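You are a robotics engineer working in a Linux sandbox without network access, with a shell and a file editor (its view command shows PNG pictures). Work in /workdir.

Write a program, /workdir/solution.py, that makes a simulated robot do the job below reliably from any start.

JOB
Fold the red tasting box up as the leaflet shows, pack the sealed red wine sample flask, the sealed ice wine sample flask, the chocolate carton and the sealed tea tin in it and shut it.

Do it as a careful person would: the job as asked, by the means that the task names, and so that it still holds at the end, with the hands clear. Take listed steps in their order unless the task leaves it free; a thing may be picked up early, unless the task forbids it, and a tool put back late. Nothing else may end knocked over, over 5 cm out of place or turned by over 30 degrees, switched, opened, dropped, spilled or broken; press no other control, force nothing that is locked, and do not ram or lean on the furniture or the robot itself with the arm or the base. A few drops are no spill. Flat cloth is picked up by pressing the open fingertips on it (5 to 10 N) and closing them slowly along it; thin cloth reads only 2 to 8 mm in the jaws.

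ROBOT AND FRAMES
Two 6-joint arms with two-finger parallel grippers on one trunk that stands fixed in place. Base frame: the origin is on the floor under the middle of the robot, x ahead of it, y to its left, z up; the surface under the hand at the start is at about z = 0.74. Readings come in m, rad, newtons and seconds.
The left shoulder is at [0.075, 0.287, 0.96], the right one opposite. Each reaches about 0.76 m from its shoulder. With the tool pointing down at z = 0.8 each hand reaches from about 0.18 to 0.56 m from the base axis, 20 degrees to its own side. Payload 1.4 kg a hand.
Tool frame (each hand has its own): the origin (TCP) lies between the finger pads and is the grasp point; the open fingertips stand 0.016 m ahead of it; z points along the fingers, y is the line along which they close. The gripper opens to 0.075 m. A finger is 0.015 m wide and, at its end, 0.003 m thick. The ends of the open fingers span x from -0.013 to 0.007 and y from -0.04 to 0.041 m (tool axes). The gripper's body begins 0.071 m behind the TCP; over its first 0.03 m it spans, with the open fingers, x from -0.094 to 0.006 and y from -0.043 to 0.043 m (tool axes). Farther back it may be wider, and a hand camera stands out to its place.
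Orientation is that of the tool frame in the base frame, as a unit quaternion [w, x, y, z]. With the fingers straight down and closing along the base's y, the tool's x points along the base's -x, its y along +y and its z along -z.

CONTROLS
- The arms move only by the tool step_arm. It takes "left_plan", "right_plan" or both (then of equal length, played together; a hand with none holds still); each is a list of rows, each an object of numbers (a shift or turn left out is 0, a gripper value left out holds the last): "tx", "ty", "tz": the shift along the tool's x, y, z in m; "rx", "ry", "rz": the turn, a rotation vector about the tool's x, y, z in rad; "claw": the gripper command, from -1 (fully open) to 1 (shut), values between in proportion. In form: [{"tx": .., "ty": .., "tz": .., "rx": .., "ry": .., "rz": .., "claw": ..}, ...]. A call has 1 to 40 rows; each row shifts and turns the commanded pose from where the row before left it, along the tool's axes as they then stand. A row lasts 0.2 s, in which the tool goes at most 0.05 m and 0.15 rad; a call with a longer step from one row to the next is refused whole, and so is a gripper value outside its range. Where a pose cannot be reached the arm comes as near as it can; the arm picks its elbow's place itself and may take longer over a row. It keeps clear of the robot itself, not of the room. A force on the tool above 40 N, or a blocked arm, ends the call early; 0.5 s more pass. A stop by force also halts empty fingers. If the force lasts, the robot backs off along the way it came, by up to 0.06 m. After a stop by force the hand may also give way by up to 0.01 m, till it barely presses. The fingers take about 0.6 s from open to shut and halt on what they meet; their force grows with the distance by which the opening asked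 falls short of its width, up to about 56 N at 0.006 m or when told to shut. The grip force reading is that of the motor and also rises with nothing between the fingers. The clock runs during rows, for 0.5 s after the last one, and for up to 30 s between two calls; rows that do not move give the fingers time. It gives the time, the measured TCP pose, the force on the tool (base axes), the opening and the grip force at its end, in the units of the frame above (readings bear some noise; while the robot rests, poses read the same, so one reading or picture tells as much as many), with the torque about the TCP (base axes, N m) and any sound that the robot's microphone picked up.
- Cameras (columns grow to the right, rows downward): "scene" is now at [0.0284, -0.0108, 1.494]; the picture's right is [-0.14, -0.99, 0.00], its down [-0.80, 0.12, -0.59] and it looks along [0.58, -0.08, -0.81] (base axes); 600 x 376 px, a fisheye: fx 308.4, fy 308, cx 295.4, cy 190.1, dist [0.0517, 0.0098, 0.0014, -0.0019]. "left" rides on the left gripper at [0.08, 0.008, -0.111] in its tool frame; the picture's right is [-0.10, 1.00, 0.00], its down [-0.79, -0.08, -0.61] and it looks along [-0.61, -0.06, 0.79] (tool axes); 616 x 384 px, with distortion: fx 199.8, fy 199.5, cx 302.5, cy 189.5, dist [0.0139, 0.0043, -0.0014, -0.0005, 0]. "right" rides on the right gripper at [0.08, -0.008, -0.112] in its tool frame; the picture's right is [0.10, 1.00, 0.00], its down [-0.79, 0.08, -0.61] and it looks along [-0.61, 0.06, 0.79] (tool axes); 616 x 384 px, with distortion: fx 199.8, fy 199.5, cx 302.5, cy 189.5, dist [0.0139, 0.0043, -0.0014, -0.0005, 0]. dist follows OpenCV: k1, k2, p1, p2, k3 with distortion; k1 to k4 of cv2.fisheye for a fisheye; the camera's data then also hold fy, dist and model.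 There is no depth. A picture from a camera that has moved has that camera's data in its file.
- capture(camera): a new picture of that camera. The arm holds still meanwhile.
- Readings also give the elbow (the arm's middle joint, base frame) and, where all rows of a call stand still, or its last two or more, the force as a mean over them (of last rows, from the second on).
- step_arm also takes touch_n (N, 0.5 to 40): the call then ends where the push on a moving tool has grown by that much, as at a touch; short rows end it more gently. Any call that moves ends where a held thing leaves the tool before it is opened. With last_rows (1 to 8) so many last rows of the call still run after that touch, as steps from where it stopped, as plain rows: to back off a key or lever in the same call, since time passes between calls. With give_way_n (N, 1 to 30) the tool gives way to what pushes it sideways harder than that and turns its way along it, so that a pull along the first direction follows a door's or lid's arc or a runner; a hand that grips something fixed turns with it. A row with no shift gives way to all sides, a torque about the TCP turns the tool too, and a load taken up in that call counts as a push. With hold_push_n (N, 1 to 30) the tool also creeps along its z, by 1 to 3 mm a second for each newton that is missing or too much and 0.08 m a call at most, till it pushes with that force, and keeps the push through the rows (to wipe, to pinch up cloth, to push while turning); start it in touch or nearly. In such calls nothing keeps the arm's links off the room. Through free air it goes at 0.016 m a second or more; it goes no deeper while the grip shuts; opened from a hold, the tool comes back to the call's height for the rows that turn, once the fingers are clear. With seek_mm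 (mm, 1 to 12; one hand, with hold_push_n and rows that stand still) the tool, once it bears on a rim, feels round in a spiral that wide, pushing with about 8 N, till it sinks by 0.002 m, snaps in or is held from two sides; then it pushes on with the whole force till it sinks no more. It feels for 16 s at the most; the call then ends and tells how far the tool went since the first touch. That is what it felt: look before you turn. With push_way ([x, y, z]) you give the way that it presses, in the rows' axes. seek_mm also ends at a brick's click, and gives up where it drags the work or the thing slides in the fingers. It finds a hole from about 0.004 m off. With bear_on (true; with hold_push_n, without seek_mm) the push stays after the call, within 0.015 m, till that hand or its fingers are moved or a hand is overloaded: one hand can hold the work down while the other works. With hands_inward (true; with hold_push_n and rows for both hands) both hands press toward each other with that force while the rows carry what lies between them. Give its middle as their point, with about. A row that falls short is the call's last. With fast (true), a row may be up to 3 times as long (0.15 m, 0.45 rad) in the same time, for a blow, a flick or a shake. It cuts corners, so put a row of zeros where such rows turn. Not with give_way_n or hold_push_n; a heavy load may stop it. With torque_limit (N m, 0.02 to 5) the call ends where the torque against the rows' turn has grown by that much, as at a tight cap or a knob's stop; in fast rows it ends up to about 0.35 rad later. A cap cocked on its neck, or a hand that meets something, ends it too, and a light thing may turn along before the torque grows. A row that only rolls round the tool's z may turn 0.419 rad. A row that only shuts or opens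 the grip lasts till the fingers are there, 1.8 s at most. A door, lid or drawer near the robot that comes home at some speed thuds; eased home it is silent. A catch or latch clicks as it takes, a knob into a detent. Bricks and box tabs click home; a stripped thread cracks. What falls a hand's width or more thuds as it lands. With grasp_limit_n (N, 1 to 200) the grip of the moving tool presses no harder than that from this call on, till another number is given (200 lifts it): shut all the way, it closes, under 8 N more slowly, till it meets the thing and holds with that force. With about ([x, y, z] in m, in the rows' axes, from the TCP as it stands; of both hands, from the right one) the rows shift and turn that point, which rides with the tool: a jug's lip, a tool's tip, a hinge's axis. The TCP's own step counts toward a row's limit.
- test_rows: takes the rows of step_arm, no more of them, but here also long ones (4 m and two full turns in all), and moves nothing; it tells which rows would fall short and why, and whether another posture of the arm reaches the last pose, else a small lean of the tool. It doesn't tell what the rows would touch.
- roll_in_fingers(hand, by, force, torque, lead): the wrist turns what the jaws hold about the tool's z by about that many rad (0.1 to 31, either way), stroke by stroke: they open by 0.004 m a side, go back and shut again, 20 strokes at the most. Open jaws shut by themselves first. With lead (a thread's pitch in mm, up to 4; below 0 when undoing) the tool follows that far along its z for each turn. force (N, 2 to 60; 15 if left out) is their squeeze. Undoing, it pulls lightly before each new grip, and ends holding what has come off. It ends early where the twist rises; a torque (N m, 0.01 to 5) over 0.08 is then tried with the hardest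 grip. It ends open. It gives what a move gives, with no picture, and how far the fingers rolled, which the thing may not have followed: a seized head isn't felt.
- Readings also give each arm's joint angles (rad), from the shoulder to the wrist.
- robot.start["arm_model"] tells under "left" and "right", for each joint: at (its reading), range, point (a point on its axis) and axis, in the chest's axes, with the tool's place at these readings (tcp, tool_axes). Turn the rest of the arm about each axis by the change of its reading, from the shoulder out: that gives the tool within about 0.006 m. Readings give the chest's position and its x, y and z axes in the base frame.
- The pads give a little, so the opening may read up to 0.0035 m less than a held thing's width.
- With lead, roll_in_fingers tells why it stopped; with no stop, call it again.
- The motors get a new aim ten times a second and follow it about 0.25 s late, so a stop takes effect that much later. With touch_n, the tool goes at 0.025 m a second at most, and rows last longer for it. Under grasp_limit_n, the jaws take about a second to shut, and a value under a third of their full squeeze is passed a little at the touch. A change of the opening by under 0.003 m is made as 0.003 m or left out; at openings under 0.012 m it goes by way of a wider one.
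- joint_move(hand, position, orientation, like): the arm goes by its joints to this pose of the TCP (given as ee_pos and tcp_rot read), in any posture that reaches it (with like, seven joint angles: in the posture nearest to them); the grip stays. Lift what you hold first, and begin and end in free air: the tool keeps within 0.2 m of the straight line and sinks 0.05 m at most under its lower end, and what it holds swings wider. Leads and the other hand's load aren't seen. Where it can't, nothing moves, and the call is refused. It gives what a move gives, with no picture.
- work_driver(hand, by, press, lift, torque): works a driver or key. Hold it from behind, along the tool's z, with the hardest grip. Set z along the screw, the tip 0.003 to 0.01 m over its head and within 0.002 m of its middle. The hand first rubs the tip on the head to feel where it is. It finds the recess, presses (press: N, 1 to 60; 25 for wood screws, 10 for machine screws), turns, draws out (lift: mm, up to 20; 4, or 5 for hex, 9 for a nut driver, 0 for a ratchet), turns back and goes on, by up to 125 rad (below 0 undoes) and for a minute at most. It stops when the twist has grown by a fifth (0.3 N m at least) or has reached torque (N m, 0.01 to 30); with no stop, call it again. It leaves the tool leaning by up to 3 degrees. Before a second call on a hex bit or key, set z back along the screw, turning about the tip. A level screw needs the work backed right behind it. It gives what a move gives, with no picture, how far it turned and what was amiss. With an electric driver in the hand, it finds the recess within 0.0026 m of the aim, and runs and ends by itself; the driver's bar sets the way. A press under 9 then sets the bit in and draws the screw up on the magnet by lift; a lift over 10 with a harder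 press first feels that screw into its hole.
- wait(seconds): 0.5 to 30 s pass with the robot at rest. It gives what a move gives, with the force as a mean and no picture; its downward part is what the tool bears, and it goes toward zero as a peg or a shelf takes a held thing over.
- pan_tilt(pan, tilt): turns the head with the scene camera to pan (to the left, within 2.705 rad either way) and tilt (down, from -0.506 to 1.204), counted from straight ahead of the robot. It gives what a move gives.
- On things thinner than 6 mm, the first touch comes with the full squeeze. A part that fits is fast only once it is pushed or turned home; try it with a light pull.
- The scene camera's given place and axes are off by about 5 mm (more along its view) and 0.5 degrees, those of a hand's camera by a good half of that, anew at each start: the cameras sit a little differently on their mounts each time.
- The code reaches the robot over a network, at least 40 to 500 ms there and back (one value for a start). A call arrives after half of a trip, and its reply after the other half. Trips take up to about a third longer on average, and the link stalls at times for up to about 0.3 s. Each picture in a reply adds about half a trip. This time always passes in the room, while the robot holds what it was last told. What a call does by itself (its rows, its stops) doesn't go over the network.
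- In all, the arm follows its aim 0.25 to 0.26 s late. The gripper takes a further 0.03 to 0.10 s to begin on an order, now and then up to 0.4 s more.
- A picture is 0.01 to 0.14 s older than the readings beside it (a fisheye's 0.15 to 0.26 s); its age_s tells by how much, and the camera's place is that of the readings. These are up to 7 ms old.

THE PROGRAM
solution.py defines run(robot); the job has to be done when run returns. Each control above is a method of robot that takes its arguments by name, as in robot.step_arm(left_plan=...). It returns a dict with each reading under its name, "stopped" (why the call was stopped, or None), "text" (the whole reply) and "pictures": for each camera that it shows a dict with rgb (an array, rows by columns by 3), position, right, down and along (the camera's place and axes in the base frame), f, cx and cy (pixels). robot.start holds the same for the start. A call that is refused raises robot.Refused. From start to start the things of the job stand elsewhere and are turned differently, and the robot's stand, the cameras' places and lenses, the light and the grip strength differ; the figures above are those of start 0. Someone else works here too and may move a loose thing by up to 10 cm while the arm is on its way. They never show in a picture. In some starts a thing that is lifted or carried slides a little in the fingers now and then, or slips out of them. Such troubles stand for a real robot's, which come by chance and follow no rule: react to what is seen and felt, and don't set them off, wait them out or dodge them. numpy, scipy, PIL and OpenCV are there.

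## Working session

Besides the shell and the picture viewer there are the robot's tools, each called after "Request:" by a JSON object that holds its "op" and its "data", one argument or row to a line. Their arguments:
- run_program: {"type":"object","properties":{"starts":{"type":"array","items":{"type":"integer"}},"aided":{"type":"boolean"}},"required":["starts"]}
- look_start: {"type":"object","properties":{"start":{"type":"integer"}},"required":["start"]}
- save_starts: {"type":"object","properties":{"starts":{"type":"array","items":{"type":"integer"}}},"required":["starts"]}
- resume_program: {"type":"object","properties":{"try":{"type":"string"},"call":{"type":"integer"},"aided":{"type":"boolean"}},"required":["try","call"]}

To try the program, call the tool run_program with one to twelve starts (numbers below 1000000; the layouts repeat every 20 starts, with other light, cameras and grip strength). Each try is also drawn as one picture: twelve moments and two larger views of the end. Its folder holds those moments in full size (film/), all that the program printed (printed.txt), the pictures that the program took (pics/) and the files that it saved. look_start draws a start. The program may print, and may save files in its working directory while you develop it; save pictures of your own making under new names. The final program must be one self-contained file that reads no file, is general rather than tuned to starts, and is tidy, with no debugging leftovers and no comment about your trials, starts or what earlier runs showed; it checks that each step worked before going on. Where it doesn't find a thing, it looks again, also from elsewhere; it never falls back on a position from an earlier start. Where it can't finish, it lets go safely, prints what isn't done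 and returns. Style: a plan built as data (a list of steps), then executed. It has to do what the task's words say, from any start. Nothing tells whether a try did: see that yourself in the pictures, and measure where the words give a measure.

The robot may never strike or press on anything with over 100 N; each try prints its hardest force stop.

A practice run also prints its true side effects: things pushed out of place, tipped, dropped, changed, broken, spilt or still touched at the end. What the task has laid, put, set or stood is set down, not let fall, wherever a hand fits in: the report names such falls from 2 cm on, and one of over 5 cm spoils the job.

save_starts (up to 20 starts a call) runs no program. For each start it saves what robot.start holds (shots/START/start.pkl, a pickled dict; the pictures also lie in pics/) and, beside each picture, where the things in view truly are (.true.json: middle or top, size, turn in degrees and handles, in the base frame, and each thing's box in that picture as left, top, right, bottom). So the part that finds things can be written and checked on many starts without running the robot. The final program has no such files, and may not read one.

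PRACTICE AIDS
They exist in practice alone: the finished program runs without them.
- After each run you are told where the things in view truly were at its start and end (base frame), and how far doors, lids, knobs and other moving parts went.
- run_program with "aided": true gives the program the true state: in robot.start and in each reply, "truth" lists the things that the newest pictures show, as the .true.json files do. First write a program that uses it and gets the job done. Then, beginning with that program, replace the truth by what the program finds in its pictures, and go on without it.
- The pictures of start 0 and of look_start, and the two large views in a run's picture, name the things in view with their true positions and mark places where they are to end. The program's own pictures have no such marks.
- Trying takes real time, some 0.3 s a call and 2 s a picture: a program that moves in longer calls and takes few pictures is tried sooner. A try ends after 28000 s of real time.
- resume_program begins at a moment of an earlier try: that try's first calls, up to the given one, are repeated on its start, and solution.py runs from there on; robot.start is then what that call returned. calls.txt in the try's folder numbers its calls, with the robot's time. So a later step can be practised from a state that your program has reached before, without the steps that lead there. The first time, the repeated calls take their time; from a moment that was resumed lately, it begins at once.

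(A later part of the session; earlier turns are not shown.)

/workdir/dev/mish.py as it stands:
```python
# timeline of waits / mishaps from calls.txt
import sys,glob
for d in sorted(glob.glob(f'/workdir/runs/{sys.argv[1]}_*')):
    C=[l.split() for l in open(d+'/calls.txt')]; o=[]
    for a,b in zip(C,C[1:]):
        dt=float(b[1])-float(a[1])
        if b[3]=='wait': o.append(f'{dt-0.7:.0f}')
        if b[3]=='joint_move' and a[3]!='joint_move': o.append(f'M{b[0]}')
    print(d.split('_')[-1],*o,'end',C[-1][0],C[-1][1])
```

```bash
cd /workdir && ls && ls dev && ls -d runs/* 2>/dev/null | tail -20; wc -l solution.py src/*
```

```text
__pycache__
dev
old
pics
runs
shots
solution.py
src
start0
view
dry.py
dryall.sh
dryres.py
e10.py
e11.py
e12.py
e5.py
e6.py
e7.py
e8.py
e9.py
ears.py
ed.py
errors.pkl
final.py
final_052.py
final_057.py
harness.py
last.sh
lay.py
lib.py
lid.sh
mish.py
mk.py
mont.py
moves.py
opt2d.py
pics.py
prim.py
probe.py
raw.py
seg.sh
sim2d.py
sum.sh
t.py
t1.py
t10.py
t11.py
t2.py
t3.py
t4.py
t5.py
t6.py
t7.py
t8.py
t9.py
tables.pkl
why.py
runs/055_start83
runs/055_start90
runs/055_start92
runs/055_start93
runs/056_start80
runs/056_start82
runs/056_start83
runs/056_start93
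runs/057_start120
runs/057_start121
runs/057_start123
runs/057_start125
runs/057_start126
runs/057_start127
runs/057_start128
runs/057_start131
runs/057_start133
runs/057_start134
runs/057_start136
runs/057_start138
  1924 solution.py
    77 src/a_math.py
   119 src/b_arm.py
   125 src/c_box.py
   289 src/d_see.py
   129 src/d_things.py
   237 src/e_rig.py
   200 src/f_steps.py
   362 src/g_fold.py
   146 src/h_lid.py
   156 src/i_pack.py
   108 src/z_run.py
  3872 total
```

```bash
cd /workdir && python3 dev/mish.py 057
```

```text
start120 1 6 6 5 5 5 5 5 5 5 5 2 5 20 6 20 6 20 6 8 6 12 end 439 945.7
start121 1 6 6 5 5 5 5 5 5 5 5 2 5 20 6 20 6 8 6 12 end 387 908.9
start123 0 6 6 5 5 5 5 5 5 5 5 2 5 20 6 20 6 20 6 8 6 12 end 413 842.1
start125 1 6 6 5 5 5 5 5 5 5 2 5 20 6 20 6 20 6 8 6 12 end 429 1074.2
start126 1 6 6 5 5 5 5 5 5 5 2 5 20 6 20 6 20 6 8 6 12 end 405 875.5
start127 0 6 6 5 5 5 5 5 5 5 2 5 20 6 20 6 20 6 8 6 12 end 403 846.9
start128 0 6 6 5 5 5 5 5 5 5 2 5 20 6 20 6 20 6 8 6 12 end 416 895.7
start131 1 6 6 5 5 5 5 5 5 5 5 5 2 5 20 6 20 6 20 6 8 6 12 end 445 1015.4
start133 0 6 6 5 5 5 5 5 5 5 5 2 5 20 6 20 6 20 6 8 6 8 6 8 6 8 6 8 6 M472 end 474 1014.1
start134 0 6 6 5 5 5 5 5 5 5 2 5 20 6 20 6 20 6 8 6 12 end 430 881.0
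start136 1 6 6 5 5 5 5 5 5 5 2 5 M238 M251 20 6 20 6 20 6 8 6 12 end 414 1053.5
start138 0 6 6 5 5 5 5 5 5 5 5 2 5 20 6 20 6 20 6 20 6 8 6 12 end 414 898.7
```

```bash
cd /workdir && cat src/h_lid.py src/z_run.py
```

```text
# ---------------------------------------------------------------- the lid

# How a flap of the lid is folded: where the left hand would pinch it, which ways the fingers may point along it, at
# which angles the back wall and the lid may be meanwhile, how far it is bent, for how many seconds, the angles of
# the lid and the flap while the back wall is raised afterward, and by how much the lid is pulled to keep it straight.
Flap = namedtuple('Flap', 'spot ways lids angle seconds raised pull')
WING = Flap((196, 126, 0), (108, 116, 124, 132, 140), [(45, 42), (50, 47)], 152, 20, (32, 92), 0)
TUCK = Flap((262, 15, 0), (131, 140), [(45, 15), (45, 10)], 110, 8, (22, 48), 3)
# The angles of the back wall and of the open lid when they are left to themselves.
LID_AT_REST = (42, 22)
# The way of the fingertip that pushes the tuck in and lowers it: u, z, the hand's lean, the grip's width, the push.
TUCKING = [(-63, 106, -1, 50, 0), (-57, 96, -10, 47, 0.6), (-50, 87, -15, 47, 1.2), (-44, 81, -16, 47, 1.7),
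           (-47, 59, -17, 50, 1.3), (-53, 52, -14, 54, 0.9)]


def lid_angles(rig):
    return rig.belief.angles['back wall'], rig.belief.angles['lid']


def fold_lid_flap(rig, hand, name, flap):
    """Pinch a wing or the tuck, and turn it in as far as the wrist goes, with the lid where that is farthest.
    Then raise the back wall by it, so that this comes up readily when the lid is drawn over."""
    s, other, start = SIGN[hand], OTHER[hand], rig.belief.angles[name]
    above, astride, shut = (46, 35, 35, 0), (46, 0, 35, 0), (0, 0, 0, 0)

    def grip(way, back, lid, angle, width=0, away=0, sink=0, pull=flap.pull):
        places = placed({'back wall': back, 'lid': lid, name: angle})
        R, shift = places[name]
        shift = shift + places['lid'][0] @ vec(pull, 0, -sink * sin(angle - start))
        return rig.pose(R @ mirrored(hand, flap.spot) + shift, R @ pinching(-s * way, -s), width, away * UP)

    def reaches(*stage):
        return rig.posture(hand, grip(*stage))[2] > 0

    def span(choice):
        way, bent = choice
        least = next((a for a in start + np.arange(0, 41, 5)
                      if all(reaches(way, *lid_angles(rig), a, *how) for how in (above, astride, ()))), None)
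        most = next((a for a in range(flap.angle, 80, -2) if reaches(way, *bent, a)), 0)
        return vec(0, 0) if least is None else vec(most, least)

    way, bent = max(((way, bent) for way in flap.ways for bent in flap.lids), key=lambda choice: span(choice) @ [4, -1])
    most, least = span((way, bent))
    if not most:
        raise OutOfReach(f'the {hand} hand cannot reach the {name}')
    rig.say(name, way, bent, most, round(least))  # dev
    press = [rig.pose((-25, -96 * s, z), mirrored(other, down(0, 0, -60)), 0, force=-force * UP)
             for z, force in ((64, 0), (51, 0), (51, 8))]
    rig.travel({hand: grip(way, *lid_angles(rig), least, *above), other: press[0]}, 110)
    rig.go({other: press[1:]}, step=8)
    rig.check(hand)
    rig.settle(hand, within=2.5, tries=1)
    first, upright, sprung = vec(*lid_angles(rig), least), vec(*bent, max(80, least + 15)), 0.62 * most
    rig.go({hand: [grip(way, *first, *astride)]}, step=15)
    rig.pinch({hand: grip(way, *first, *shut)})
    stages = [*np.linspace(first, upright, 6), *np.linspace(upright, (*bent, most), 8)[1:]]
    rig.go({hand: [grip(way, *stage) for stage in stages]}, step=15)
    rig.wait(flap.seconds)
    rig.go({hand: [grip(way, *bent, a) for a in np.linspace(most, sprung, 8)]}, step=15)
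    highest = 87 if rig.belief.angles[other + ' wing'] > 45 else 60
    raised = (next((a for a in range(highest, 45, -3) if reaches(way, a, *flap.raised)), 45), *flap.raised)
    rig.go({hand: [grip(way, *stage) for stage in np.linspace((*bent, sprung), raised, 6)]}, step=15)
    rig.wait(6)
    rig.go({hand: [grip(way, *stage) for stage in np.linspace(raised, (*LID_AT_REST, sprung), 6)]}, step=15)
    rig.go({hand: [grip(way, *LID_AT_REST, sprung, 24, away) for away in (0, 0, 0, 45)]}, step=15)
    for crease, angle in zip(('back wall', 'lid', name), (*LID_AT_REST, 0.6 * most)):
        rig.belief.expect(crease, angle, 6)


def spread_sides(rig):
    """Push both sides out as far as the ears let them go, to make room for the wings."""
    def at(hand, v, z, push=0):
        return rig.pose(mirrored(hand, (-20, v, z)), mirrored(hand, down(20, 0, 3)), 0, force=push * SIGN[hand] * V)

    rig.travel({h: at(h, 91, 64) for h in HANDS})
    rig.check('left')
    stages = [(91, 40), (103, 40), (103, 40, 3), (103, 40, 3), (103, 40, 3), (103, 40), (91, 40), (91, 80)]
    rig.go({h: [at(h, *stage) for stage in stages] for h in HANDS}, step=10)


def ray(angle):
    return vec(cos(angle), 0, sin(angle))


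class Fork:
    """A hand astride the lid's front crease, with the far finger for the lid and the near one for the tuck."""

    def __init__(self, rig, hand):
        self.rig, self.hand = rig, hand

    def near(self, u, z, lean, width, force=(0, 0, 0), finger=-1):
        """The near fingertip at a place, with the hand leaning away from the robot (below 0: toward it)."""
        R = mirrored(self.hand, down(-90, -28))
        return self.rig.pose((u, 10 * SIGN[self.hand], z), turn(V, lean) @ R, width,
                             finger * np.sign(R[0, 1]) * width / 2 * V, force)

    def far(self, u, z, lean, width=OPEN, force=(0, 0, 0)):
        return self.near(u, z, lean, width, force, 1)

    def on_lid(self, back, lid, lean, width=OPEN, off=(0, 0, 0)):
        u, _, z = vec(66, 0, 1) + 52 * ray(back) + 121.2 * ray(back + lid) - 27 * ray(max(back + lid, 90 - lean)) + off
        return self.far(u, z, lean, width)


def shut_lid(rig, hand):
    """Draw the lid over. While the other hand backs the box, come down on the tuck, push it in and lower it behind
    the front wall. Then press the lid down, and leave straight upward, in case it springs open."""
    s, other, fork = SIGN[hand], OTHER[hand], Fork(rig, hand)

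    def backing(u, z, force=0):
        R = turn(V, 16 - z / 7) @ mirrored(other, down(-97, -38))
        return rig.pose((u, (18 - 0.7 * z) * s, z), R, 0, force=-force * UP)

    lookout = rig.pose((-10, -200 * s, 130), mirrored(other, down(-75, -35)), OPEN)
    rig.travel({hand: fork.on_lid(*lid_angles(rig), -10, off=(18, 0, 72)), other: lookout}, 130)
    rig.check(hand)
    back, lid = lid_angles(rig)
    rig.go({hand: [fork.on_lid(back, lid, -10, off=18 * U)]}, step=20)
    rig.settle(hand, within=2.5, tries=1)
    stages = [(back, lid, -10), (max(back, 70), max(lid, 30), -5), (90, max(lid, 40), -5), (90, max(lid, 50), 3)]
    try:
        rig.descend(hand, [fork.on_lid(*stage) for stage in stages], 8)
        rig.belief.expect('back wall', 89, 3)
        rig.belief.expect('lid', stages[-1][1] - 2, 5)
        rig.check(other, 4)
        rig.look(hand)
        rig.tell('drawn')  # dev
        if rig.belief.angles['back wall'] < 84 or sum(lid_angles(rig)) < 132:
            raise Failed('the lid does not come over freely')
        rig.go({other: [backing(130, 100), backing(110, 30), backing(84, 10)]}, step=20)
        rig.settle(*HANDS, within=2.5, tries=1)
        rig.go({other: [backing(62, 9), backing(62, 9), backing(62, 2), backing(62, 2, 8)]}, step=5)
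        rig.descend(hand, [fork.on_lid(90, 58, 15, width) for width in (OPEN, 50, 50, 50)], 8)
        rig.descend(hand, [fork.near(u, z, lean, width, push * U) for u, z, lean, width, push in TUCKING], 5)
        rig.descend(hand, [fork.far(-9, 59, 0), fork.far(-11, 54, 1), fork.far(-11, 54, 1, force=-UP)], 4)
        rig.wait(12)
    finally:
        for crease, angle in zip(('back wall', 'lid'), LID_AT_REST):
            rig.belief.expect(crease, angle + 6, 7)
        if rig.at(other)[2] < 50:
            rig.go({other: [backing(75, 8), backing(110, 30), backing(130, 100), lookout]}, step=20)
        rig.go({hand: [rig.lifted(hand, rig.aim[hand], 205)]}, step=15)
    for crease in ('back wall', 'lid', 'tuck'):
        rig.belief.expect(crease, 90, 4)


# ---------------------------------------------------------------- the job

def folded(crease, least):
    """The test that a crease stays at some angle. It asks a degree less after each further try."""
    return lambda rig: rig.belief.angles[crease] >= least - rig.attempt


def is_poised(rig):
    """The tuck is folded, and the back wall is far enough ahead of the lid to stand up when that is drawn over."""
    angles = rig.belief.angles
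    return angles['tuck'] > 52 and angles['back wall'] > angles['lid'] + 5


def is_shut(rig):
    angles = rig.belief.angles
    return angles['back wall'] > 82 and angles['back wall'] + angles['lid'] > 176


# A step: what it is for, what does it and with which arguments, what tells that it is done (None: having run),
# which creases are looked at afterward, and which earlier steps are seen to again before it is tried again.
Step = namedtuple('Step', 'purpose act arguments done watch needs', defaults=((), None, (), ()))
LID_READY = [
    Step('bring the tray to the middle', slide, ([MIDDLE],), partial(is_at, place=MIDDLE)),
    *(Step(f'fold the {h} wing in', fold_lid_flap, (h, f'{h} wing', WING), folded(f'{h} wing', 85.5),
           ['lid', f'{h} wing']) for h in HANDS),
    Step('fold the tuck in', fold_lid_flap, ('right', 'tuck', TUCK), is_poised, ['lid', 'tuck']),
    Step('spread the sides', spread_sides)]
PLAN = [
    Step('find the flat box', calibrate),
    Step('find the samples', locate_all),
    Step('choose where to fold the box', choose_bench),
    *(Step(f'set the {name} aside', set_aside, (name,), partial(is_aside, name=name))
      for name, item in ITEMS.items() if not item.flask),
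    Step('fold the right side up', raise_side, ('right',), folded('right side', 72), ['right side']),
    Step('slide the box into place', slide_to_bench, (), lambda rig: is_at(rig, rig.course[-1])),
    Step('find the samples again', locate_all),
    *(Step(f'take the {name} out of the way', set_aside, (name,), partial(is_aside, name=name)) for name in ITEMS),
    Step('fold the left side up', raise_side, ('left',), folded('left side', 72), ['left side']),
    *(Step(f'fold the {h} {end} ear in', fold_ear, (h, end), folded(f'{h} {end} ear', least), [f'{h} {end} ear'])
      for h in HANDS for end, least in EAR_RESTS.items()),
    Step('fold the front wall up', tip_tray, ('front wall', TIPS_FORWARD, 200, 380), folded('front wall', 28),
         ['front wall']),
    Step('roll the inner wall in and press its tabs home', close_front, ('left',), is_latched,
         ['inner wall', 'right side']),
    Step('fold the back wall up', tip_tray, ('back wall', TIPS_BACK, 18, 345), folded('back wall', 26), ['back wall']),
    *(Step(f'pack the {name}', pack, (name,), partial(is_packed, name=name)) for name in ITEMS),
    *LID_READY,
    Step('shut the lid', shut_lid, ('left',), is_shut, ['lid', 'tuck', 'left wing', 'right wing'], LID_READY)]


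def let_go(rig):
    """Put back a sample that is still held, stop pressing, open the fingers and lift both hands."""
    for hand, origin in rig.load.items():
        if rig.width(hand) > 15:
            rig.travel({hand: rig.lifted(hand, origin, 40)})
            rig.go({hand: [origin]}, step=12)
    rig.load = {}
    rig.go({h: [Aim(*rig.tool(h), min(rig.width(h) + 14, OPEN), NO_PUSH)] * 3 for h in HANDS}, gap=-np.inf)
    up = {h: rig.lifted(h, rig.aim[h], 85) for h in HANDS}
    rig.go_any([{h: [aim._replace(R=turn(U, -SIGN[h] * lean) @ aim.R)] for h, aim in up.items()}
                for lean in (0, 10, 20)], step=15, grasp_limit_n=200)
    for hand in HANDS:
        rig.pin(hand)
    rig.show(*HANDS, tag='pinned')  # dev


def carry_out(rig, step, tries=5):
    """Work at a step till it is done. After a mishap, let go and take stock before trying again."""
    mishap = None
    for attempt in range(tries + 1):
        try:
            if mishap:
                let_go(rig)
                survey(rig, step.watch)
                mishap = None
            if attempt and step.watch:
                measure(rig, step.watch)
            if step.done and step.done(rig):
                return
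            if attempt < tries:
                for earlier in step.needs if attempt else ():
                    carry_out(rig, earlier, 2)
                rig.say(f'== #{rig.calls} {step.purpose} {attempt or ""}')  # dev
                rig.attempt = attempt
                step.act(rig, *step.arguments)
                if not step.done:
                    return
        except (Failed, rig.robot.Refused) as error:
            mishap = error
            rig.say(f'#{rig.calls} MISHAP {error}')  # dev
    raise Failed(mishap or f'{tries} tries did not do it')


def run(robot):
    rig = Rig(robot)
    for index, step in enumerate(PLAN):
        try:
            carry_out(rig, step)
        except Failed as error:
            print(f'Could not {step.purpose}: {error}.')
            print('Not done:', '; '.join(later.purpose for later in PLAN[index:]))
            for withdraw in (let_go, park):
                with suppress(Failed, robot.Refused):
                    withdraw(rig)
            return
    print('The box is folded, packed and shut.')
```

```bash
cd /workdir && cat src/g_fold.py
```

```text
# ---------------------------------------------------------------- folding

class Hold:
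    """A fingertip that keeps the box down, at that one of some places and in that posture in which it has
    most room beside the other hand's work."""

    def __init__(self, rig, hand, places, work, force):
        self.rig, self.hand = rig, hand
        busy = np.hstack([rig.posture(OTHER[hand], aim)[1] for aim in work])

        def room(choice):
            _, balls, free = rig.posture(hand, rig.pose(*choice, 0, force=force))
            arm = rig.belief.in_box(balls[0])
            return min(free, clearance(balls, busy), 3 * card_clearance(rig.belief.angles, arm[arm[:, 2] > 25]) - 10)

        choices = [(vec(*place, 2), mirrored(hand, turn(U, roll) @ down(yaw, pitch))) for place in places
                   for yaw in (20, -15, -50, -90, -125) for pitch in (0, -20, -35) for roll in (0, -25)]
        self.place, self.R = max(choices, key=room)
        rig.say('hold', self.place, self.R[:, 0], self.R[:, 2], round(room((self.place, self.R))))  # dev
        self.spot = rig.pose(self.place, self.R, 0)
        self.above = rig.pose(self.place + 10 * UP, self.R, 0)

    def take(self, force):
        self.spot = self.rig.pose(self.place, self.R, 0)
        self.rig.go({self.hand: [self.press(0), self.press(force)]}, step=8)

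    def press(self, force, against=(0, 0, 0)):
        return self.spot._replace(wrench=np.r_[self.rig.belief.box[1] @ against - force * UP, 0, 0, 0])


class Side:
    """A side that lies on the table, as worked on at this u and pitch with the flat back of its hand's shut fingers."""

    def __init__(self, rig, hand, u, pitch):
        self.rig, self.hand, self.name, self.length = rig, hand, hand + ' side', 51
        self.hinge, self.out, self.R = PANELS[self.name].hinge + u * U, PANELS[self.name].out, down(0, pitch)
        self.touch = vec(6 * (pitch < 0), -2 * SIGN[hand], 0)

    @property
    def angle(self):
        return self.rig.belief.angles[self.name]

    def ray(self, angle):
        return self.out * cos(angle) + UP * sin(angle)

    def leaning(self, place, lean, force=(0, 0, 0)):
        """The leading fingertip at a place given from the crease, the hand leaning over the side (below 0: away)."""
        return self.rig.pose(self.hinge + place, turn(np.cross(self.out, UP), lean) @ self.R, 0, self.touch, force)

    def pose(self, place, lean, force=(0, 0, 0)):
        """The same, with as nearly this lean as the arm can take."""
        aims = [self.leaning(place, lean + change, force) for change in sorted(range(-15, 16, 3), key=abs)]
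        return next((aim for aim in aims if self.rig.posture(self.hand, aim)[2] > 4), aims[0])

    def extremes(self):
        """The poses between which the work lies."""
        return [self.leaning(reach * self.ray(angle), lean, -push * self.ray(angle - 15))
                for reach, angle, lean, push in ((60, 0, -10, 0), (51, 52, 22, 9), (38, 145, -30, 0))]

    def room(self):
        return min(25, *(self.rig.posture(self.hand, aim)[2] for aim in self.extremes()))


def take_position(rig, side, hold):
    """Hold the box down with one hand, bring the other beside the side's edge and look."""
    beside = side.pose(side.out * (side.length + 10) + 10 * UP, 15)
    rig.travel({side.hand: beside, hold.hand: hold.above})
    rig.settle(*HANDS, within=2.5, tries=1)
    hold.take(12)
    rig.check(side.hand)


def prise(rig, side, hold, push=12):
    """Get a side's edge off the table: press on it toward the crease and take it up by friction."""
    out, length = side.out, side.length
    for _ in range(5):
        if side.angle > 9:
            return
        rig.go({side.hand: [side.pose(out * (length + 7) + 3 * UP, 15), side.pose(out * (length + 5), 15, -2 * UP),
                            *(side.pose(out * length, 15, -force * out - 2 * UP) for force in (3, push))],
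                hold.hand: [hold.press(14)] * 3 + [hold.press(14, 0.7 * push * out)]}, step=5)
        arc = [(0, 1), (3, 1), (7, 1), (12, 1), (19, 1), (28, 0.95), (38, 0.9), (48, 0.8), (58, 0.6)]
        rig.go({side.hand: [side.pose(length * side.ray(a), 15 + 0.15 * a,
                                      min(2.5, 1 + 0.3 * a) * side.ray(a + 90) - push * part * side.ray(a))
                            for a, part in arc],
                hold.hand: [hold.press(14, 0.7 * push * part * cos(a) * out) for a, part in arc]}, step=20)
        rig.go({side.hand: [side.pose((length + 9) * side.ray(42), 15), side.pose(out * (length + 10) + 14 * UP, 15)],
                hold.hand: [hold.press(10)]})
        rig.belief.expect(side.name, 16, 12)
        rig.belief.loosen(2)
        rig.look(side.hand, 12)
        rig.look(hold.hand, 8)
        rig.tell('prise')  # dev
    raise Failed(f'the {side.name} does not come off the table')


def overfold(rig, side, hold, to, seconds):
    """Go under a raised side, bend it this far over and keep it there while the crease sets."""
    length, start = side.length, side.angle

    def under(angle, push):
        lean = np.interp(angle, [10, 50], [-10, -30])
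        place = length * side.ray(angle) - 13 * side.ray(max(angle, 85 + lean))
        return side.pose(vec(*place[:2], max(place[2], 0) + 1), lean, push * side.ray(angle + 90))

    first = under(start, 0)
    path = [first._replace(tip=first.tip + rig.belief.box[1] @ side.out * 9)]
    path += [under(a, np.interp(a, [start, start + 25], [1, 2.5])) for a in np.linspace(start, to, 10)]
    rig.go({side.hand: path + [under(to, 4)], hold.hand: [hold.press(10)]}, step=13)
    rig.wait(seconds)
    rig.go({side.hand: [side.pose((length - 10) * side.ray(a), -30) for a in (to - 25, 100, 60)]}, step=20)
    rig.belief.expect(side.name, 0.6 * to, 8)


def raise_side(rig, hand):
    """Fold the side next to this hand up. If that has failed before, a sample may have got in the way."""
    if rig.attempt:
        locate_all(rig)
        for name, item in ITEMS.items():
            if item.hand == hand and not is_aside(rig, name):
                set_aside(rig, name)
    ways = [(0, 0), (-25, 0), (25, 0), (40, 0), (-40, 0), (-30, -12)]
    side = max((Side(rig, hand, *way) for way in ways), key=Side.room)
    rig.say('side', side.hinge, side.touch, round(side.room()))  # dev
    places = [(side.hinge[0] + 5, -v * SIGN[hand]) for v in (38, 20)]
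    hold = Hold(rig, OTHER[hand], places, side.extremes()[1:], 8 * side.out - 14 * UP)
    take_position(rig, side, hold)
    prise(rig, side, hold)
    overfold(rig, side, hold, 143, 6)


def pinching(direction, flip):
    """Tool axes, as on the flat blank, of fingers that pinch a panel and point this way along it."""
    along = vec(cos(direction), sin(direction), 0)
    return np.c_[np.cross(flip * UP, along), flip * UP, along]


def on_side(hand, angle, u, height, pitch):
    """The place and tool axes of a hand that pinches the side next to it, which stands at this angle."""
    s = SIGN[hand]
    R, shift = placed({hand + ' side': angle})[hand + ' side']
    return R @ vec(u, s * (106 + height), 0) + shift, R @ pinching(-s * (90 + pitch), -s)


def slide(rig, course, hand='right'):
    """Take the box by an upright side and slide it through some places."""
    def grip(pitch, place, width=0, height=31, lift=0):
        point, R = on_side(hand, rig.belief.angles[hand + ' side'], 0, height, pitch)
        return Aim(vec(*place[:2], TABLE + lift) + turn(UP, place[2]) @ point, turn(UP, place[2]) @ R, width, NO_PUSH)

    def room(pitch):
        return min(20, *(rig.posture(hand, grip(pitch, place, 24, 66))[2] for place in (rig.belief.place, *course)))

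    pitch = max((0, -10, 10, -20, -30), key=room)
    rig.travel({hand: grip(pitch, rig.belief.place, 24, 66), OTHER[hand]: rest(OTHER[hand])})
    rig.check(hand)
    start, end = rig.belief.place, course[-1]
    rig.go({hand: [grip(pitch, start, 24, 56), grip(pitch, start, 24)]}, step=15)
    rig.settle(hand, within=2.5, tries=1)
    rig.pinch({hand: grip(pitch, start)})
    rig.go({hand: [grip(pitch, place, lift=2) for place in course]}, step=12, swing=0.07)
    rig.settle(hand, within=3)
    rig.go({hand: [grip(pitch, end, 20)] * 3 + [grip(pitch, end, 20, 85)]})
    rig.belief.assume(Belief.PLACE, end, 1)
    rig.check(hand, 6)
    rig.tell('slid')  # dev


def slide_to_bench(rig):
    course, rig.course = rig.course[1:], rig.course[-1:] * 2
    slide(rig, course)


# For the ears at each end: the u at which they are pinched, by the hand's yaw, and the least angle at which they have
# to stay. A back ear that is not square would dig into the back wall.
EAR_GRIPS = {'back': {0: 104, 180: 110}, 'front': {0: -104, 180: -92}}
EAR_RESTS = {'back': 86.5, 'front': 74}


def fold_ear(rig, hand, end):
    """Pinch an ear and turn it in as far as the wrist goes. Its side is kept short of upright, or the ear would jam."""
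    s, side, ear = SIGN[hand], hand + ' side', f'{hand} {end} ear'
    start = rig.belief.angles[ear]

    def grip(way, angle, width=0, lift=0):
        R, shift = placed({side: min(rig.belief.angles[side], 84), ear: angle})[ear]
        place = R @ vec(EAR_GRIPS[end][way[0]], s * (133 + lift), 0) + shift
        return rig.pose(place, R @ turn(U, -90 * s) @ down(*way), width)

    def farthest(way):
        angle = start
        while angle < 152 and rig.posture(hand, grip(way, angle, 28 * (angle == start)))[2] > 0:
            angle += 3
        return angle - 3

    way = max(((yaw, pitch) for pitch in (0, -8, 8, -16, 16, -24) for yaw in EAR_GRIPS[end]),
              key=lambda way: farthest(way) - abs(way[1]) / 2)
    most = farthest(way)
    rig.say(ear, way, most)  # dev
    stroke = [grip(way, a) for a in np.linspace(start, most, int((most - start) / 7) + 2)]
    hold = Hold(rig, OTHER[hand], [(190, -50 * s), (150, -85 * s), (-5, -55 * s)], stroke[::4], -6 * UP)
    rig.travel({hand: grip(way, start, 24, 32), hold.hand: hold.above})
    hold.take(6)
    rig.check(hand)
    rig.go({hand: [grip(way, start, 24, 20), grip(way, start, 24)]}, step=15)
    rig.settle(hand, within=2.5, tries=1)
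    rig.pinch({hand: grip(way, start)})
    rig.go({hand: [grip(way, a) for a in (*np.arange(start, most, 7), most)]}, swing=0.135)
    rig.wait(5)
    back = 0.58 * most
    release = [grip(way, back, 20)] * 3 + [grip(way, back, 20, 36)]
    rig.go({hand: [grip(way, a) for a in np.arange(most, back, -7)] + release}, swing=0.135)
    rig.belief.expect(ear, back, 8)


# Ways to tip the tray: how far, the hands' pitch and lean, the x to which the crease slides, and by which tilt.
TIPS_FORWARD = [(72, pitch, 86, 400, 56) for pitch in (15, 22)]
TIPS_BACK = [(most, -52, lean, 240, most) for most in (85, 80) for lean in (96, 94, 92)]


def tip_tray(rig, wall, ways, squeeze, end_x):
    """Take the tray by both sides and tip it onto a wall, so that the table folds that wall up.
    Of the ways to do it, the first that leaves the arms room is taken."""
    hinge, out, x = PANELS[wall].hinge, PANELS[wall].out, rig.belief.box[0][0]

    def grip(hand, way, tilt, width=0, lift=0, push=0, base=0):
        _, pitch, lean, crease_x, there = way
        place, R = on_side(hand, rig.belief.angles[hand + ' side'] if width else lean, 25 * out[0], 31 + lift, pitch)
        tipped = turn(np.cross(UP, out), tilt)
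        place = hinge + tipped @ (place - hinge)
        place[0] += base + (crease_x - x - hinge[0] - base) * (1 - cos(min(tilt, there))) / (1 - cos(there))
        return rig.pose(place, tipped @ R, width, force=-push * UP)

    def both(stages, **options):
        rig.go({h: [grip(h, way, *stage) for stage in stages] for h in HANDS}, **options)

    def room(way):
        stages = [(0, 24, 35), *zip(np.linspace(0, way[0], 7)), (way[0], 0, 0, 3),
                  (0, 0, 0, 0, moved), (0, 20, 0, 0, moved)]
        postures = [[rig.posture(h, grip(h, way, *stage)) for h in HANDS] for stage in stages]
        return min(min(6, left[2], right[2], clearance(left[1], right[1]) - 7) for left, right in postures)

    shifts = end_x - x - np.arange(0, 100, 2)
    moved = next((shift for shift in shifts if leaflet_gap(rig, rig.belief.place + shift * U) > 4), 0)
    way = max(ways, key=room)
    angle = way[0]
    rig.say('tip', way, round(room(way)), round(moved))  # dev
    rig.travel({h: grip(h, way, 0, 24, 35) for h in HANDS})
    rig.check('left')
    rig.look('right')
    both([(0, 24, 25), (0, 24)], step=15)
    rig.settle(*HANDS, within=2.5, tries=1)
    tilts = np.linspace(0, angle, 15)
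    rig.pinch({h: grip(h, way, 0) for h in HANDS}, grasp_limit_n=min(squeeze + 8 * rig.attempt, 200))
    both([(a, 0, 0, -0.5) for a in tilts] + [(angle, 0, 0, 3)])
    rig.wait(5)
    both([(a, 0, 0, 0, moved) for a in [*tilts[::-1], 0]] + [(0, 20, 0, 0, moved)] * 3)
    both([(0, 20, 40, 0, moved)], grasp_limit_n=200)
    rig.belief.x[Belief.PLACE] += rig.belief.box[1] @ U * moved
    rig.belief.expect(wall, 36, 6)


# The stages of the roll: the front wall's angle, the inner wall's to it, the hand's lean, the grip's width, the push.
ROLLING = [(0, 0, -5, 0, 0), (60, 8, -15, 0, 1), (80, 22, -20, 20, 1.5), (90, 35, -25, 44, 2), (92, 60, -25, 44, 3),
           (92, 90, -20, 44, 4), (91, 115, -10, 40, 4), (90, 140, 0, 32, 3)]


def expect_square(rig):
    for crease in (*lineage('inner wall'), *lineage('left front ear'), *lineage('right front ear')):
        rig.belief.expect(crease, 90, 1)


def astride_front(rig, hand, v, z, width):
    return rig.pose(mirrored(hand, (-63, v, z)), mirrored(hand, down(-90, -27)), width)


def roll_front(rig, hand):
    """Push the front wall up against a side that the other hand keeps upright, roll the inner wall over the ears
    with one finger while the other backs the front wall, and pinch the two together. The fingers stay astride them."""
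    s, v, other = SIGN[hand], 26 * SIGN[hand], OTHER[hand]
    R0 = mirrored(hand, down(-90, -22))
    ahead = np.sign(R0[0, 1]) * V

    def at(wall, roll, lean, width, push=0, off=0):
        R, shift = placed({'front wall': wall, 'wall top': roll / 2, 'inner wall': roll / 2})['inner wall']
        edge = R @ vec(-171.5, v, -2) + shift + off * vec(-R[0, 2], 0, max(-R[2, 2], 0))
        aims = [rig.pose(edge + 15 * turn(V, max(wall + roll, 104 + angle)) @ U, turn(V, angle) @ R0, width,
                         ahead * width / 2, push * R[:, 2]) for angle in range(lean, lean + 31, 3)]
        return next((aim for aim in aims if rig.posture(hand, aim)[2] > 4), aims[0])

    def side(angle, width, lift=0, push=0):
        return rig.pose(*on_side(other, angle, 22, 29 + lift, 5), width, force=push * vec(0, s * 0.5, -1))

    def backed(z, width, lean=0, push=0):
        return rig.pose((-66, v, z), turn(V, lean) @ R0, width, -ahead * max(width, 6) / 2, -push * UP)

    angles = rig.belief.angles
    wall, roll, now = angles['front wall'], angles['wall top'] + angles['inner wall'], angles[other + ' side']
    first = sum(w + r < wall + roll + 15 for w, r, *_ in ROLLING[1:-1])
    stages = [(wall, roll, *ROLLING[first][2:4], 0, off) for off in (12, 0)]
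    stages += [(max(w, wall), max(r, roll), *how) for w, r, *how in ROLLING[first + 1:]]
    rig.say('leans', [round(bearing(-a.R[2, 2], -a.R[0, 2])) for a in (at(*stage) for stage in stages)])  # dev
    rig.travel({hand: at(*stages[0]), other: side(now, 24, 35)}, 110)
    rig.check(other)
    rig.go({other: [side(now, 24, 30)]})
    rig.settle(other, within=2.5, tries=1)
    rig.go({other: [side(now, 24)]}, step=15)
    rig.pinch({other: side(90, 0)})
    rig.go({other: [side(92, 0, 0, 6)]})
    rig.belief.expect(other + ' side', 91, 2)
    rig.check(hand)
    rig.descend(hand, [at(*stage) for stage in stages], 12)
    rig.descend(hand, [backed(4, 26, 0, 10)], 12)
    rig.go({hand: [backed(7, 24), backed(8, 14)]}, step=12)
    rig.go({hand: [backed(8, 0, -3), backed(8, 0, -8), backed(8, 0)]}, step=12)
    rig.wait(2)
    expect_square(rig)
    rig.go({hand: [astride_front(rig, hand, 26, 10, 14)] * 3 + [astride_front(rig, hand, 66, 12, 14)]}, step=12)
    rig.go({other: [side(90, 20)] * 3 + [side(90, 20, 40)]})


def close_front(rig, hand):
    """Roll the inner wall in. Pinch it lightly, to bring its tabs over their slots, and press it till they click."""
    other, pinch = OTHER[hand], partial(astride_front, rig, hand, 66)

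    def press(z, force=0):
        R = turn(V, 8) @ mirrored(other, down(-10, 0, -8))
        return rig.pose(mirrored(other, (-62, 62, z)), R, 0, force=-force * UP)

    if is_rolled(rig):
        rig.travel({hand: pinch(68, 30), other: press(66)})
        rig.check(hand)
        rig.descend(hand, [pinch(58, 30), pinch(36, 30)], 15)
        rig.descend(hand, [pinch(12, 30)], 15)
    else:
        roll_front(rig, hand)
        rig.travel({other: press(66)})
    rig.settle(hand)
    rig.go({hand: [rig.aim[hand]._replace(width=0)] * 2}, grasp_limit_n=8)
    rig.check(other)
    rig.go({other: [press(60)]})
    rig.settle(other)
    rig.go({other: [press(53, 20)]})
    rig.go({hand: [pinch(12, 24)] * 2})
    for force in (24, 28):
        if rig.clicks < 2:
            rig.go({other: [press(53, force)]})
    rig.go({hand: [pinch(80, 24)]}, grasp_limit_n=200)
    rig.go({other: [press(53), press(85)]})
    expect_square(rig)


def is_rolled(rig):
    angles = rig.belief.angles
    return angles['front wall'] > 78 and angles['wall top'] + angles['inner wall'] > 160


def is_latched(rig):
    """Tabs that have been pressed a few times and keep the wall rolled are home, even if no click was heard."""
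    return is_rolled(rig) and (rig.clicks >= 2 or rig.attempt >= 2)
```

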